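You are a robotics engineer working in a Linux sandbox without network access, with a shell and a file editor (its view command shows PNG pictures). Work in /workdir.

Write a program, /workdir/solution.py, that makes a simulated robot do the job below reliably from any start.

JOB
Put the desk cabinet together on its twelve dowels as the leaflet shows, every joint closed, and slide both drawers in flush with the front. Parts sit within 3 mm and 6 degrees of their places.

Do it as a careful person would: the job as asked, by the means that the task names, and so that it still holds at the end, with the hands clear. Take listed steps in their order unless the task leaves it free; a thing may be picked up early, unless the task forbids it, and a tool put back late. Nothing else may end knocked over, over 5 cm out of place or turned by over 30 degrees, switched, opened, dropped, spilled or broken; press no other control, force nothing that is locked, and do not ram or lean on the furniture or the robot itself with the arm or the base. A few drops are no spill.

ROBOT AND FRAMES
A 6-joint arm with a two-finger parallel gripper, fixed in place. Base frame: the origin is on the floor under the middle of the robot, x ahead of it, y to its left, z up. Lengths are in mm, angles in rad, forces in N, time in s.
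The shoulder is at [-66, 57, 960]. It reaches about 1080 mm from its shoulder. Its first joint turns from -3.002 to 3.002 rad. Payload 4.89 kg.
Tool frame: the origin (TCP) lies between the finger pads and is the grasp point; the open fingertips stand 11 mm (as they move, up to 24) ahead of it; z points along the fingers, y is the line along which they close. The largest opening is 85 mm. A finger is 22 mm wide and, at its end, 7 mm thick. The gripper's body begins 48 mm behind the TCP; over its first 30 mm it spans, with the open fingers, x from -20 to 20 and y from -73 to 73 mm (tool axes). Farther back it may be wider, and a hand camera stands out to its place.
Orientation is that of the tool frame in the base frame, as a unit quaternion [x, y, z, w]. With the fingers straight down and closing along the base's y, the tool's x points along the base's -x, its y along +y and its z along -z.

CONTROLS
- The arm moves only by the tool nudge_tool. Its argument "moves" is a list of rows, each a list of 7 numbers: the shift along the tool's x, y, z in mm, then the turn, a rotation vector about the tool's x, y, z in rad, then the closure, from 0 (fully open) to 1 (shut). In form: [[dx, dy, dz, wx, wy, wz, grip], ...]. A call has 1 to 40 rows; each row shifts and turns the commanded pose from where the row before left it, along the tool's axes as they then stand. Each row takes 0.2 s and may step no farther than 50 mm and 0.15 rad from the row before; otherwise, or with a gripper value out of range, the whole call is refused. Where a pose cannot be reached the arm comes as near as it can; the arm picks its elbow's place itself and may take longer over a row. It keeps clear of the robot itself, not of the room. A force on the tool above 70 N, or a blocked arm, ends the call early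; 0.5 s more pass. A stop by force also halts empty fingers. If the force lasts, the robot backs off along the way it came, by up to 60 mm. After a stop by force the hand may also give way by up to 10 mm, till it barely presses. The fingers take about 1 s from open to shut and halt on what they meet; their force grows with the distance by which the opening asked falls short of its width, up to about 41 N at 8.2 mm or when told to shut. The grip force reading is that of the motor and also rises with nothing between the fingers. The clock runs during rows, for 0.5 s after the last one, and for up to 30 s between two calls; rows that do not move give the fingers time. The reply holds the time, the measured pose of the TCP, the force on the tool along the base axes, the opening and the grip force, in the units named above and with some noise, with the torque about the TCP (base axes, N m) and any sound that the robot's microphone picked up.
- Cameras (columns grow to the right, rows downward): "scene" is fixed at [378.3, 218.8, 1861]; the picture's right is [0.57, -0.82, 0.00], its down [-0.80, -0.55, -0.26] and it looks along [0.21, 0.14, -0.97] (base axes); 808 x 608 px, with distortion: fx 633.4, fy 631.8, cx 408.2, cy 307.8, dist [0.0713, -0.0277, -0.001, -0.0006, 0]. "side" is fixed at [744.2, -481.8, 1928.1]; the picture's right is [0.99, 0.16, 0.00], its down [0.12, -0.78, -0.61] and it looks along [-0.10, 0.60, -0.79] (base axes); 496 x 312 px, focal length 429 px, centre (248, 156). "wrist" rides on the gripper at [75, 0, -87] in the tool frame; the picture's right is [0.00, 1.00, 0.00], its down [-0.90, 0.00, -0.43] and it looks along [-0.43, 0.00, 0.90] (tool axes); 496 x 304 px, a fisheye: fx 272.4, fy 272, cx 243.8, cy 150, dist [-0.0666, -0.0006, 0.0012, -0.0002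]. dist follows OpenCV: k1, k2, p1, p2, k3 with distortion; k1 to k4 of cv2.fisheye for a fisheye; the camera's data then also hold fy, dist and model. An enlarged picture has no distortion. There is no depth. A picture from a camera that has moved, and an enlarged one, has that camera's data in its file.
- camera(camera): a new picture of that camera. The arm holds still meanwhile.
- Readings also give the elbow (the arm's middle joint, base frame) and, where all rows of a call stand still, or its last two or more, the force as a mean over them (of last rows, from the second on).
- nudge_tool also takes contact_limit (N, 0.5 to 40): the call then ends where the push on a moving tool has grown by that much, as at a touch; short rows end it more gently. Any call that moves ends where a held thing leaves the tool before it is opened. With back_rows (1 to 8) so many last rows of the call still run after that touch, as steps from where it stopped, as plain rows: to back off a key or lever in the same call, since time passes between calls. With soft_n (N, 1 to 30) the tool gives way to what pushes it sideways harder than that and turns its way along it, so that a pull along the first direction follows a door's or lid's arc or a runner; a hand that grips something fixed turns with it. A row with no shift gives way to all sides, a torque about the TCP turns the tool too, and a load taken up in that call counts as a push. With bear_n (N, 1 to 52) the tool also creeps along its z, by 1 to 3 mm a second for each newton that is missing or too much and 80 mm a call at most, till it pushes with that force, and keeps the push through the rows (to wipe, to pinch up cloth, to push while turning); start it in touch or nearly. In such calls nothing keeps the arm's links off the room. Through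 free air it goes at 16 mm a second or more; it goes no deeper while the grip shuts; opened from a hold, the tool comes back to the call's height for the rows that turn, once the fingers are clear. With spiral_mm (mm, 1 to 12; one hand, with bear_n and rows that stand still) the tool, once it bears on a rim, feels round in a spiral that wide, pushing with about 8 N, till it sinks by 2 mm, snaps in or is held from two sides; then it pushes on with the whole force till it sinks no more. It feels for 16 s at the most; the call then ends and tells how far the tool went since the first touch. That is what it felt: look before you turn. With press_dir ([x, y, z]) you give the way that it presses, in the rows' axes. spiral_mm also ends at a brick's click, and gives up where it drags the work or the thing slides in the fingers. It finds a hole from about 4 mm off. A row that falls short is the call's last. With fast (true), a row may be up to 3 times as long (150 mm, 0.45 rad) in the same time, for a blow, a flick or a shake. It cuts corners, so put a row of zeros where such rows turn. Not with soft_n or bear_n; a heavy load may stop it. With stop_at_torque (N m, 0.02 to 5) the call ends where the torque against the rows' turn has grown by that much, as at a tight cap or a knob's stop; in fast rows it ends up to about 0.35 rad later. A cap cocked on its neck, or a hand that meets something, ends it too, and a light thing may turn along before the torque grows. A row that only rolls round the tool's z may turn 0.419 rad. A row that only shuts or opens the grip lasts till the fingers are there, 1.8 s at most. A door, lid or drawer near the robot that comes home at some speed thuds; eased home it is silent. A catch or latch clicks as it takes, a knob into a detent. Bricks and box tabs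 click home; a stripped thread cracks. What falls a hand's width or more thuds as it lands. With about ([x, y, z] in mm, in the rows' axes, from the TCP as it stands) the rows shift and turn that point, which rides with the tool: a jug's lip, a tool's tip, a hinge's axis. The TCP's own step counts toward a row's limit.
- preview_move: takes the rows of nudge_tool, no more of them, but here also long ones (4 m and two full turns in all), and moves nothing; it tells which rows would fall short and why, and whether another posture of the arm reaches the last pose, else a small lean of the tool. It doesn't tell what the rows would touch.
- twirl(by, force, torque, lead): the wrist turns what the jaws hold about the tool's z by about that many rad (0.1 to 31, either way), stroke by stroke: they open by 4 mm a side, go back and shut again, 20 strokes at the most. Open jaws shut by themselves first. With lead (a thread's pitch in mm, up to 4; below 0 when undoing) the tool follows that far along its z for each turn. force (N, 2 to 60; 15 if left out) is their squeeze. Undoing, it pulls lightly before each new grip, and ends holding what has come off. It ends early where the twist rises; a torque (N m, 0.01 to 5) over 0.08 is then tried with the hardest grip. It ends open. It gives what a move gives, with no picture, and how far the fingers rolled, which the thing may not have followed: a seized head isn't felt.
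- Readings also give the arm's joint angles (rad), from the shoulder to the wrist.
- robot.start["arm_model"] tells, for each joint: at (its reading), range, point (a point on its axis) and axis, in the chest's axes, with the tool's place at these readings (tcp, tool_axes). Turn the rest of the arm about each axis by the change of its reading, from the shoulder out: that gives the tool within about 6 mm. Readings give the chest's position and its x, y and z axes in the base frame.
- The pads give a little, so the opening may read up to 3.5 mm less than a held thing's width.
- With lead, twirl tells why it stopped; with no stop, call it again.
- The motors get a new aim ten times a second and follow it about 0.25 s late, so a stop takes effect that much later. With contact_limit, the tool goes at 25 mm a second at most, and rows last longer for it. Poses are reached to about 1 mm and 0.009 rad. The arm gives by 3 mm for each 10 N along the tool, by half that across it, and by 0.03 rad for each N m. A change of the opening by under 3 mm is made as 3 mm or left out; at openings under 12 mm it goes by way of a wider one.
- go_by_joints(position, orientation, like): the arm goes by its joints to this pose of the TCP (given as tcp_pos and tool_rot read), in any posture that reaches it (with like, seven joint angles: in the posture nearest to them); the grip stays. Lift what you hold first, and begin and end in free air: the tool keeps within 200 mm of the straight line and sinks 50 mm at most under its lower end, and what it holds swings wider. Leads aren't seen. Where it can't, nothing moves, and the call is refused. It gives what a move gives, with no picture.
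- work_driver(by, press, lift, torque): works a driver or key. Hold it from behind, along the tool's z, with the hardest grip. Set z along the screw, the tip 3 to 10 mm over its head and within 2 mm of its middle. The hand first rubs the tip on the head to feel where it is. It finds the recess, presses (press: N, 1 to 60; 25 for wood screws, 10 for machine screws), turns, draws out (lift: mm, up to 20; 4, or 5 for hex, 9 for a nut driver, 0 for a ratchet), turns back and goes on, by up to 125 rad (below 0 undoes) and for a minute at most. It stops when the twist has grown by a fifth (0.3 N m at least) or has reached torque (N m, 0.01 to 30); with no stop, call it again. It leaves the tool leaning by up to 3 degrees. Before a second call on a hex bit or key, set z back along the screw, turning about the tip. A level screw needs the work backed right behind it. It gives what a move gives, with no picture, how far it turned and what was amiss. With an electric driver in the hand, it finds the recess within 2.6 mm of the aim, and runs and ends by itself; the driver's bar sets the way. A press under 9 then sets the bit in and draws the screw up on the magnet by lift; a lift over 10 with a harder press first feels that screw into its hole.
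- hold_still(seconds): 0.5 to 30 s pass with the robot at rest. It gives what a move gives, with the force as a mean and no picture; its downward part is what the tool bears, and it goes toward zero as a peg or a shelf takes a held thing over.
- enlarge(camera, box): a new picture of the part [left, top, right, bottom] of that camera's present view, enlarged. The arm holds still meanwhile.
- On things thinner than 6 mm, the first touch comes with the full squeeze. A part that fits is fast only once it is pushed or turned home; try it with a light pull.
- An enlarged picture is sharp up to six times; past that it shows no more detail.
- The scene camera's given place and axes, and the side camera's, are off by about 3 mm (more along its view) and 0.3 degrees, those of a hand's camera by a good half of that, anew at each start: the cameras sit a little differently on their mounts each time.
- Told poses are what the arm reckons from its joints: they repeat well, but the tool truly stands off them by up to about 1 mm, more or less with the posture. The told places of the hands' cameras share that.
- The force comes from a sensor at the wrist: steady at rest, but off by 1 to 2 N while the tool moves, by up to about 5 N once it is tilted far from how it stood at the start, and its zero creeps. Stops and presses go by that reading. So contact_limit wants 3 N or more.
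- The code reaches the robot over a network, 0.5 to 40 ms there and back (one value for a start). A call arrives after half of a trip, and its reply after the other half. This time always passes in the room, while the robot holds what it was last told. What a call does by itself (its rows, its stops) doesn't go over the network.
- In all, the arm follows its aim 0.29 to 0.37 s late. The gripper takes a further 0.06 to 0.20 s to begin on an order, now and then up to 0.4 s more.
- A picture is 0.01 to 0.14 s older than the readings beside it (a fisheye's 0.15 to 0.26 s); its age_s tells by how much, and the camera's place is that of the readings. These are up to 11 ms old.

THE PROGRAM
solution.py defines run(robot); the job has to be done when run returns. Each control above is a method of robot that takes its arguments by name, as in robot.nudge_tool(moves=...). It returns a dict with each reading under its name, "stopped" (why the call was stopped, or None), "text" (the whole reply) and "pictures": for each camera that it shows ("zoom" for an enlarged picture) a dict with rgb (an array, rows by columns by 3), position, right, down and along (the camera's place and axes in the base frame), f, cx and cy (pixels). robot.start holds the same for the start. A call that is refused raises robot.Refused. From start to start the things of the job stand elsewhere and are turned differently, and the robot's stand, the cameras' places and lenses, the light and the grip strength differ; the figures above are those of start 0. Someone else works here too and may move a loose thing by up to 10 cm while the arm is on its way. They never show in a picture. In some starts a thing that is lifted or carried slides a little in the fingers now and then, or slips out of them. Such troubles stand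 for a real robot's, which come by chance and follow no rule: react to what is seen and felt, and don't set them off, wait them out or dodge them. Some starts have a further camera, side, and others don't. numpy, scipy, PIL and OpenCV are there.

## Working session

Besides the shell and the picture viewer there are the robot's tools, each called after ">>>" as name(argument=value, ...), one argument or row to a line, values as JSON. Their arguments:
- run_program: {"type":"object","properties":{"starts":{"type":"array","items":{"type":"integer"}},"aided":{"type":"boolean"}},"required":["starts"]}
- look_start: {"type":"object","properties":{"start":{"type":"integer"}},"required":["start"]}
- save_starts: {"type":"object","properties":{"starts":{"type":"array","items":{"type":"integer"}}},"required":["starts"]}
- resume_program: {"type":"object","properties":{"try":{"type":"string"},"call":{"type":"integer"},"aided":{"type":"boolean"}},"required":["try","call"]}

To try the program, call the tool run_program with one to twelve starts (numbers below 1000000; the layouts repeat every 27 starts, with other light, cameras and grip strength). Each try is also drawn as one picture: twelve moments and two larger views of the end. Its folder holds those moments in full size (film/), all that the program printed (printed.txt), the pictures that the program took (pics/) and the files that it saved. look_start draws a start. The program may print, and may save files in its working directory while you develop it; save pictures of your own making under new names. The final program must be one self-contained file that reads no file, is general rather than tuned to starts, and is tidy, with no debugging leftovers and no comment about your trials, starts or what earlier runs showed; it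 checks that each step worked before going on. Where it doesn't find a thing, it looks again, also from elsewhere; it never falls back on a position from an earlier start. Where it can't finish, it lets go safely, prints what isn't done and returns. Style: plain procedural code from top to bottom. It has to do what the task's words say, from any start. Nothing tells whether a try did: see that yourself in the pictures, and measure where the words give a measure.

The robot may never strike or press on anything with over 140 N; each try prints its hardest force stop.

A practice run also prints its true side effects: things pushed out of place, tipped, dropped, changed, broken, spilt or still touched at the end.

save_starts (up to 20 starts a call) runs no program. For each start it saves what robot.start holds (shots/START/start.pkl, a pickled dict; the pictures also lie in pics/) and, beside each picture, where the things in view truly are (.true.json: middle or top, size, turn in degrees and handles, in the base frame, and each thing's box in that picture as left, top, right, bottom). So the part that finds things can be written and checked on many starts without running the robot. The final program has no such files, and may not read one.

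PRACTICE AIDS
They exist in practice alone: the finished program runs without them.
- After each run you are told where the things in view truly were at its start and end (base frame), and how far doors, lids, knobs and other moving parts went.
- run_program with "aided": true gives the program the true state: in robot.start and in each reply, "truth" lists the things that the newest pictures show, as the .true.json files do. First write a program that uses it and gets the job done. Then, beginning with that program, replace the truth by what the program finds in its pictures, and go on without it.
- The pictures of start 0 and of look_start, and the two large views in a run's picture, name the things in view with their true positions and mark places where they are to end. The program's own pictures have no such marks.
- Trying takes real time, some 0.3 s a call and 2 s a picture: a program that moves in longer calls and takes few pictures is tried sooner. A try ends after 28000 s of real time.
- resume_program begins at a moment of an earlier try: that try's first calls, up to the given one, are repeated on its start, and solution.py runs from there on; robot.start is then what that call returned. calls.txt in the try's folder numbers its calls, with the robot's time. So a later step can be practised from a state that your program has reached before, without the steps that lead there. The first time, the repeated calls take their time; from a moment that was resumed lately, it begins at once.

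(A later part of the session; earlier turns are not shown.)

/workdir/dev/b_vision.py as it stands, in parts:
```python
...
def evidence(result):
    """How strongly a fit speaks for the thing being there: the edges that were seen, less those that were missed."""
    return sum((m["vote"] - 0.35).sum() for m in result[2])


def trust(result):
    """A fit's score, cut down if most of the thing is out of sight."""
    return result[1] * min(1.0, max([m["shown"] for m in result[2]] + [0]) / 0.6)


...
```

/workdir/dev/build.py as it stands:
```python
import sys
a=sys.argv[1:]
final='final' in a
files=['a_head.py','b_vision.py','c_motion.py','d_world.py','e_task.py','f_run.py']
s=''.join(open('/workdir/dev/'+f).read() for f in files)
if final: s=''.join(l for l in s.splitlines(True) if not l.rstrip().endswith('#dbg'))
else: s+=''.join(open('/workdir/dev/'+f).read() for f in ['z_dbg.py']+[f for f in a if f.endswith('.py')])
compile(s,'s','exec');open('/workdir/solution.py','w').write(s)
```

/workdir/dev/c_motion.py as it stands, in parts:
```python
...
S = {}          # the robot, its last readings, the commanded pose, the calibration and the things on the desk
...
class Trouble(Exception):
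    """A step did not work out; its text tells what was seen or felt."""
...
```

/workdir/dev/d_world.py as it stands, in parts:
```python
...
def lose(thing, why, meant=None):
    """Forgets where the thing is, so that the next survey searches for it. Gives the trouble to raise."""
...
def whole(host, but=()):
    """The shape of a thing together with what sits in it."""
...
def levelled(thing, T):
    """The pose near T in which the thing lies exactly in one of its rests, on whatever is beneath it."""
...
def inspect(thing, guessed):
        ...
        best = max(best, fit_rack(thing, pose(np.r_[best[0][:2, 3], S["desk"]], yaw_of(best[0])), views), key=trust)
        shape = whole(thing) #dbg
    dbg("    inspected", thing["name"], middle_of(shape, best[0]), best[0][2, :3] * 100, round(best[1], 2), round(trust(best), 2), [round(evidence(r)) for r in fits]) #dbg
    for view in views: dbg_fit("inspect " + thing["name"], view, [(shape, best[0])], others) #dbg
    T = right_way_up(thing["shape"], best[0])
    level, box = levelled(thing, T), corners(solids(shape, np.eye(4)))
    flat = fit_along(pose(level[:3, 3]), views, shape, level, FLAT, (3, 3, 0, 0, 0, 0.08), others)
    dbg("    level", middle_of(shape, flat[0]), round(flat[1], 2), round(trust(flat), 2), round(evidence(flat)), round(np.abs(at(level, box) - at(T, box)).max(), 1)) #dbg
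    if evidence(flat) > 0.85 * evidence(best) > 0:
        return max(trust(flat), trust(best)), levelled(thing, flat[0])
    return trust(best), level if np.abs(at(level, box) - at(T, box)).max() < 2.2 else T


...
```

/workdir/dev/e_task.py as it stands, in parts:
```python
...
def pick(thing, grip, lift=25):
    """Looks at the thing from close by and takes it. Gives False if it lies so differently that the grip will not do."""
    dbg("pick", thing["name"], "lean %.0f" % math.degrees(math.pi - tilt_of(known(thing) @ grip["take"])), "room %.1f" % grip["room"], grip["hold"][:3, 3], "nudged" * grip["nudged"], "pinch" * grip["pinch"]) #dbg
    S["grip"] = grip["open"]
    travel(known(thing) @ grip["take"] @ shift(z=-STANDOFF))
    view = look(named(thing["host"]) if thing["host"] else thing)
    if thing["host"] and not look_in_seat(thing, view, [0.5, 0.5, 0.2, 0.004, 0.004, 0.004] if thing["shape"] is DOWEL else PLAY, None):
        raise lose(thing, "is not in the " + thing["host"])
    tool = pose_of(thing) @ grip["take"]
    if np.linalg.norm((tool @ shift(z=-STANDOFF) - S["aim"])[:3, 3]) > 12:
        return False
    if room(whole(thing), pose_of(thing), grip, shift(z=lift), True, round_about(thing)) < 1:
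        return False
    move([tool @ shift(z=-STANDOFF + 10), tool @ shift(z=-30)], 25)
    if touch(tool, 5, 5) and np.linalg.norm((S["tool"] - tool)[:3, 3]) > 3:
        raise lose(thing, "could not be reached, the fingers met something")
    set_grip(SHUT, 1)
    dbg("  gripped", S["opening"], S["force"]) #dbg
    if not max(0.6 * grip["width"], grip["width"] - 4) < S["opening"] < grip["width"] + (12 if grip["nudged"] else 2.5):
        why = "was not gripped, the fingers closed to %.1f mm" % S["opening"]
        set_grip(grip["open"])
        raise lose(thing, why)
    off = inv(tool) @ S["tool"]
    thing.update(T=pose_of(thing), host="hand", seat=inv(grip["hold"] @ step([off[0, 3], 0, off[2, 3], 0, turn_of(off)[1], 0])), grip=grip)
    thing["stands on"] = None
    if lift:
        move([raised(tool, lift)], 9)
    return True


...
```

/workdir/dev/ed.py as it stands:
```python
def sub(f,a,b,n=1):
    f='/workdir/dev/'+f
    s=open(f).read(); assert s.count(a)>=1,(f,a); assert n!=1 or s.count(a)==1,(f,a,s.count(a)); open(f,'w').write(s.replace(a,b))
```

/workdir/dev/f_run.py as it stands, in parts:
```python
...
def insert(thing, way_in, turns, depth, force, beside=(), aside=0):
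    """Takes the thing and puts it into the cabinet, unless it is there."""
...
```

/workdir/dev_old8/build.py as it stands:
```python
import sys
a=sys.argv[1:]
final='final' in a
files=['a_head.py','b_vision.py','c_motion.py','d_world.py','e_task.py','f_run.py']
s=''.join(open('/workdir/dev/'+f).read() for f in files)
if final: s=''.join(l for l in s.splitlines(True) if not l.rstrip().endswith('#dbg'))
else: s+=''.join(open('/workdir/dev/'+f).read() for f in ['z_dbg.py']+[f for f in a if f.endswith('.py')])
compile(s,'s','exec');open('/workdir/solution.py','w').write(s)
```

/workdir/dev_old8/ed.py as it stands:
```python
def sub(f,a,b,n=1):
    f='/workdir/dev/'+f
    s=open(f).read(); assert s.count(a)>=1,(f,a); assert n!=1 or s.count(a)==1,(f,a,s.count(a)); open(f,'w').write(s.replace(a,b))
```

```bash
cd /workdir; awk -F'[][]' '$2>=1210 && $2<=2220' runs/032_start33/log.txt | grep -E "inspected|level|shove|!!!!|slide|move |gripped" | cut -c1-150 | head -70
```

```text
[1212] !!!! upper dowel: the dowel 4 slipped in the fingers
[1239]     inspected dowel 4 [779.8 532.9 777.8] [  0.6  -0.  100. ] 0.75 0.75 [-9, -14, -11, 62, 61, 39, 60, 8]
[1239]     level [779.8 532.9 777.7] 0.73 0.73 59 0.8
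[1246] shove dowel 4 [-35.    0.3  -0. ] lean 0 
[1308]     inspected dowel 4 [758.  533.5 766. ] [-15.9  98.7   2.3] 0.96 0.96 [49, 49, 14, 16, 49, 49, 49, 49]
[1308]     level [757.9 533.4 766.1] 0.91 0.91 45 0.4
[1308] shove dowel 4 [ -76.1 -129.3   -0. ] lean 0 drag
[1364]     inspected dowel 4 [756.5 528.5 766.4] [-80.   60.    0.2] 0.96 0.96 [60, 60, 60, 17, 60, 18, 60, 62]
[1364]     level [756.5 528.6 766.3] 0.93 0.93 57 0.3
[1364] shove dowel 4 [ -76.1 -129.3   -0. ] lean 0 drag
[1422]     inspected dowel 4 [749.4 516.  766.3] [-78.   62.5  -1.7] 0.92 0.92 [57, 31, 58, 19, 20, 59, 57, 58]
[1422]     level [749.4 516.1 766.2] 0.89 0.89 54 0.6
[1422] shove dowel 4 [ -36.7 -145.4   -0. ] lean 0 drag
[1483]     inspected dowel 4 [747.2 507.2 766.7] [-82.5  56.5  -1.1] 0.95 0.95 [63, 63, 63, 59, 33, 63, 63, 64]
[1483]     level [747.2 507.3 766.5] 0.91 0.91 59 0.8
[1483] move dowel 4 from [731.7 511.3 766.1] to [524.5 624.  745.1] [0. 1. 0.] None
[1492]   gripped 9.9 [0.6 0.4 0. ]
[1517]   gripped 0.0 [ 1.5 -0.5  0. ]
[1518] !!!! upper dowel: the dowel 4 was not gripped, the fingers closed to 0.0 mm
[1542]     inspected dowel 4 [499.9 696.3 745.8] [67.9 73.4  1.5] 0.86 0.86 [76, 76, 76, 76, 76, 76, 77, 77]
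[1542]     level [499.9 696.3 745.7] 0.86 0.86 75 0.9
[1554]   gripped 9.9 [ 0.2 -0.2 -0.7]
[1603]   gripped 9.9 [0.1 0.4 0.1]
[1604] !!!! TEST drop dowel 3 at [827.5 469.9 889.8]
[1612] !!!! upper dowel: the dowel 3 slipped in the fingers
[1641]     inspected dowel 3 [842.3 442.1 746.5] [-10.5  98.9 -10.4] 0.89 0.89 [52, 52, 52, 52, 52, 52, 52, 52]
[1641]     level [842.3 442.7 745.5] 0.87 0.87 49 3.0
[1648] move dowel 3 from [829.  451.5 745.1] to [766.7 268.8 745.1] [0. 1. 0.] None
[1661]   gripped 9.9 [0.2 0.1 1. ]
[1687]   gripped 9.9 [ 1.  -0.5  0.5]
[1748]   gripped 9.9 [-0.2 -0.1  0. ]
[1749] !!!! TEST drop dowel 2 at [729.9 526.5 889.2]
[1756] !!!! upper dowel: the dowel 2 slipped in the fingers
[1782]     inspected dowel 2 [733.3 523.3 774. ] [  2.7   0.8 100. ] 0.82 0.82 [-11, -1, -1, -8, -3, -6, 30, 32]
[1782]     level [733.3 521.  777. ] 0.74 0.74 34 3.1
[1791]   gripped 9.9 [ 0.1 -0.2 -0.5]
[1821]   gripped 9.9 [ 0.4  0.2 -0.2]
[1822] !!!! TEST drop dowel 1 at [786.7 580.  889.7]
[1829] !!!! upper dowel: the dowel 1 slipped in the fingers
[1855]     inspected dowel 1 [477.2 494.6 749.2] [ 63.8 -12.8  76. ] 0.56 0.43 [13, 10, 0, 12, 0, 13, 9, 0]
[1855]     level [474.  493.5 756. ] 0.11 0.11 -22 12.6
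[1866]     inspected dowel 1 [680.9 652.7 746.5] [-2.8 91.2 41. ] 0.21 0.21 [-9]
[1866]     level [684.8 652.2 745. ] 0.17 0.13 -9 7.9
[1876]     inspected dowel 1 [517.2 406.6 745.5] [-13.1 -23.5  96.3] 0.54 0.38 [11, 13, 10, 6, 6]
[1876]     level [518.4 408.8 756.1] 0.18 0.17 -16 12.1
[1894]     inspected dowel 1 [476.9 496.4 750.8] [ 4.3 79.5 60.5] 0.6 0.42 [10, 13, 10, 12, 15, 5, 9, 8]
[1894]     level [476.9 496.4 745.1] 0.0 0.0 0 15.5
[1904]     inspected dowel 1 [554.2 389.8 746.1] [ 20.  -42.3  88.4] 0.54 0.54 [-23, 9, 8, 7, 10, 7, -14]
[1904]     level [550.8 386.6 755.7] 0.17 0.17 -17 13.3
[1914]     inspected dowel 1 [508.1 463.3 761.4] [50.1 17.9 84.7] 0.21 0.21 [-15, -12]
[1914]     level [507.6 464.5 772.8] 0.19 0.19 -25 16.3
[1954]     inspected dowel 1 [924.8 -97.3 731.8] [-3.3 99.9  0.1] 0.35 0.35 [-20, -20, -1, -1, -1, -1, -1, -1]
[1954]     level [924.7 -95.7 745.4] 0.2 0.2 -19 13.3
[1964]     inspected dowel 1 [763.6  47.2 773.7] [ 3.6 99.9  4.1] 0.25 0.25 [-18, -18, -15, -15, -35, -35, -30, -30]
[1964]     level [763.6  48.7 745. ] 0.1 0.1 -33 29.2
[1980]     inspected dowel 1 [301.5 516.3 745.9] [  2.4  97.9 -20.3] 0.4 0.4 [3, 3, 4, 4, 7, 7, -15, -15]
[1980]     level [301.5 516.5 745.2] 0.46 0.46 18 4.0
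[1992]     inspected dowel 1 [935.5 367.  751.1] [-1.9 99.9 -5. ] 0.77 0.59 [8, 8, -3, -3, 7, 7, -5, 16]
[1992]     level [935.8 366.8 750.5] 0.75 0.57 14 1.8
[2083]     inspected dowel 1 [815.  576.7 744.7] [ -2.5 100.    1.1] 0.95 0.95 [47, 47, 47, 47, 47, 47, 47, 47]
[2083]     level [814.7 576.8 745.1] 0.95 0.95 47 0.5
[2090] slide cabinet [-15. -30.   0.] -14.323944878270577 5
[2129]   gripped 18.0 [-0.1  0.4 -0.1]
[2138] !!!! upper dowel: the dowel 1 lay too close to the cabinet
[2151] move dowel 1 from [800.2 583.5 745.1] to [525.5 626.7 745.1] [0. 1. 0.] None
[2164]   gripped 31.9 [0.3 0.2 0.2]
[2190]   gripped 9.6 [ 1.4 -0.8  0.8]
```

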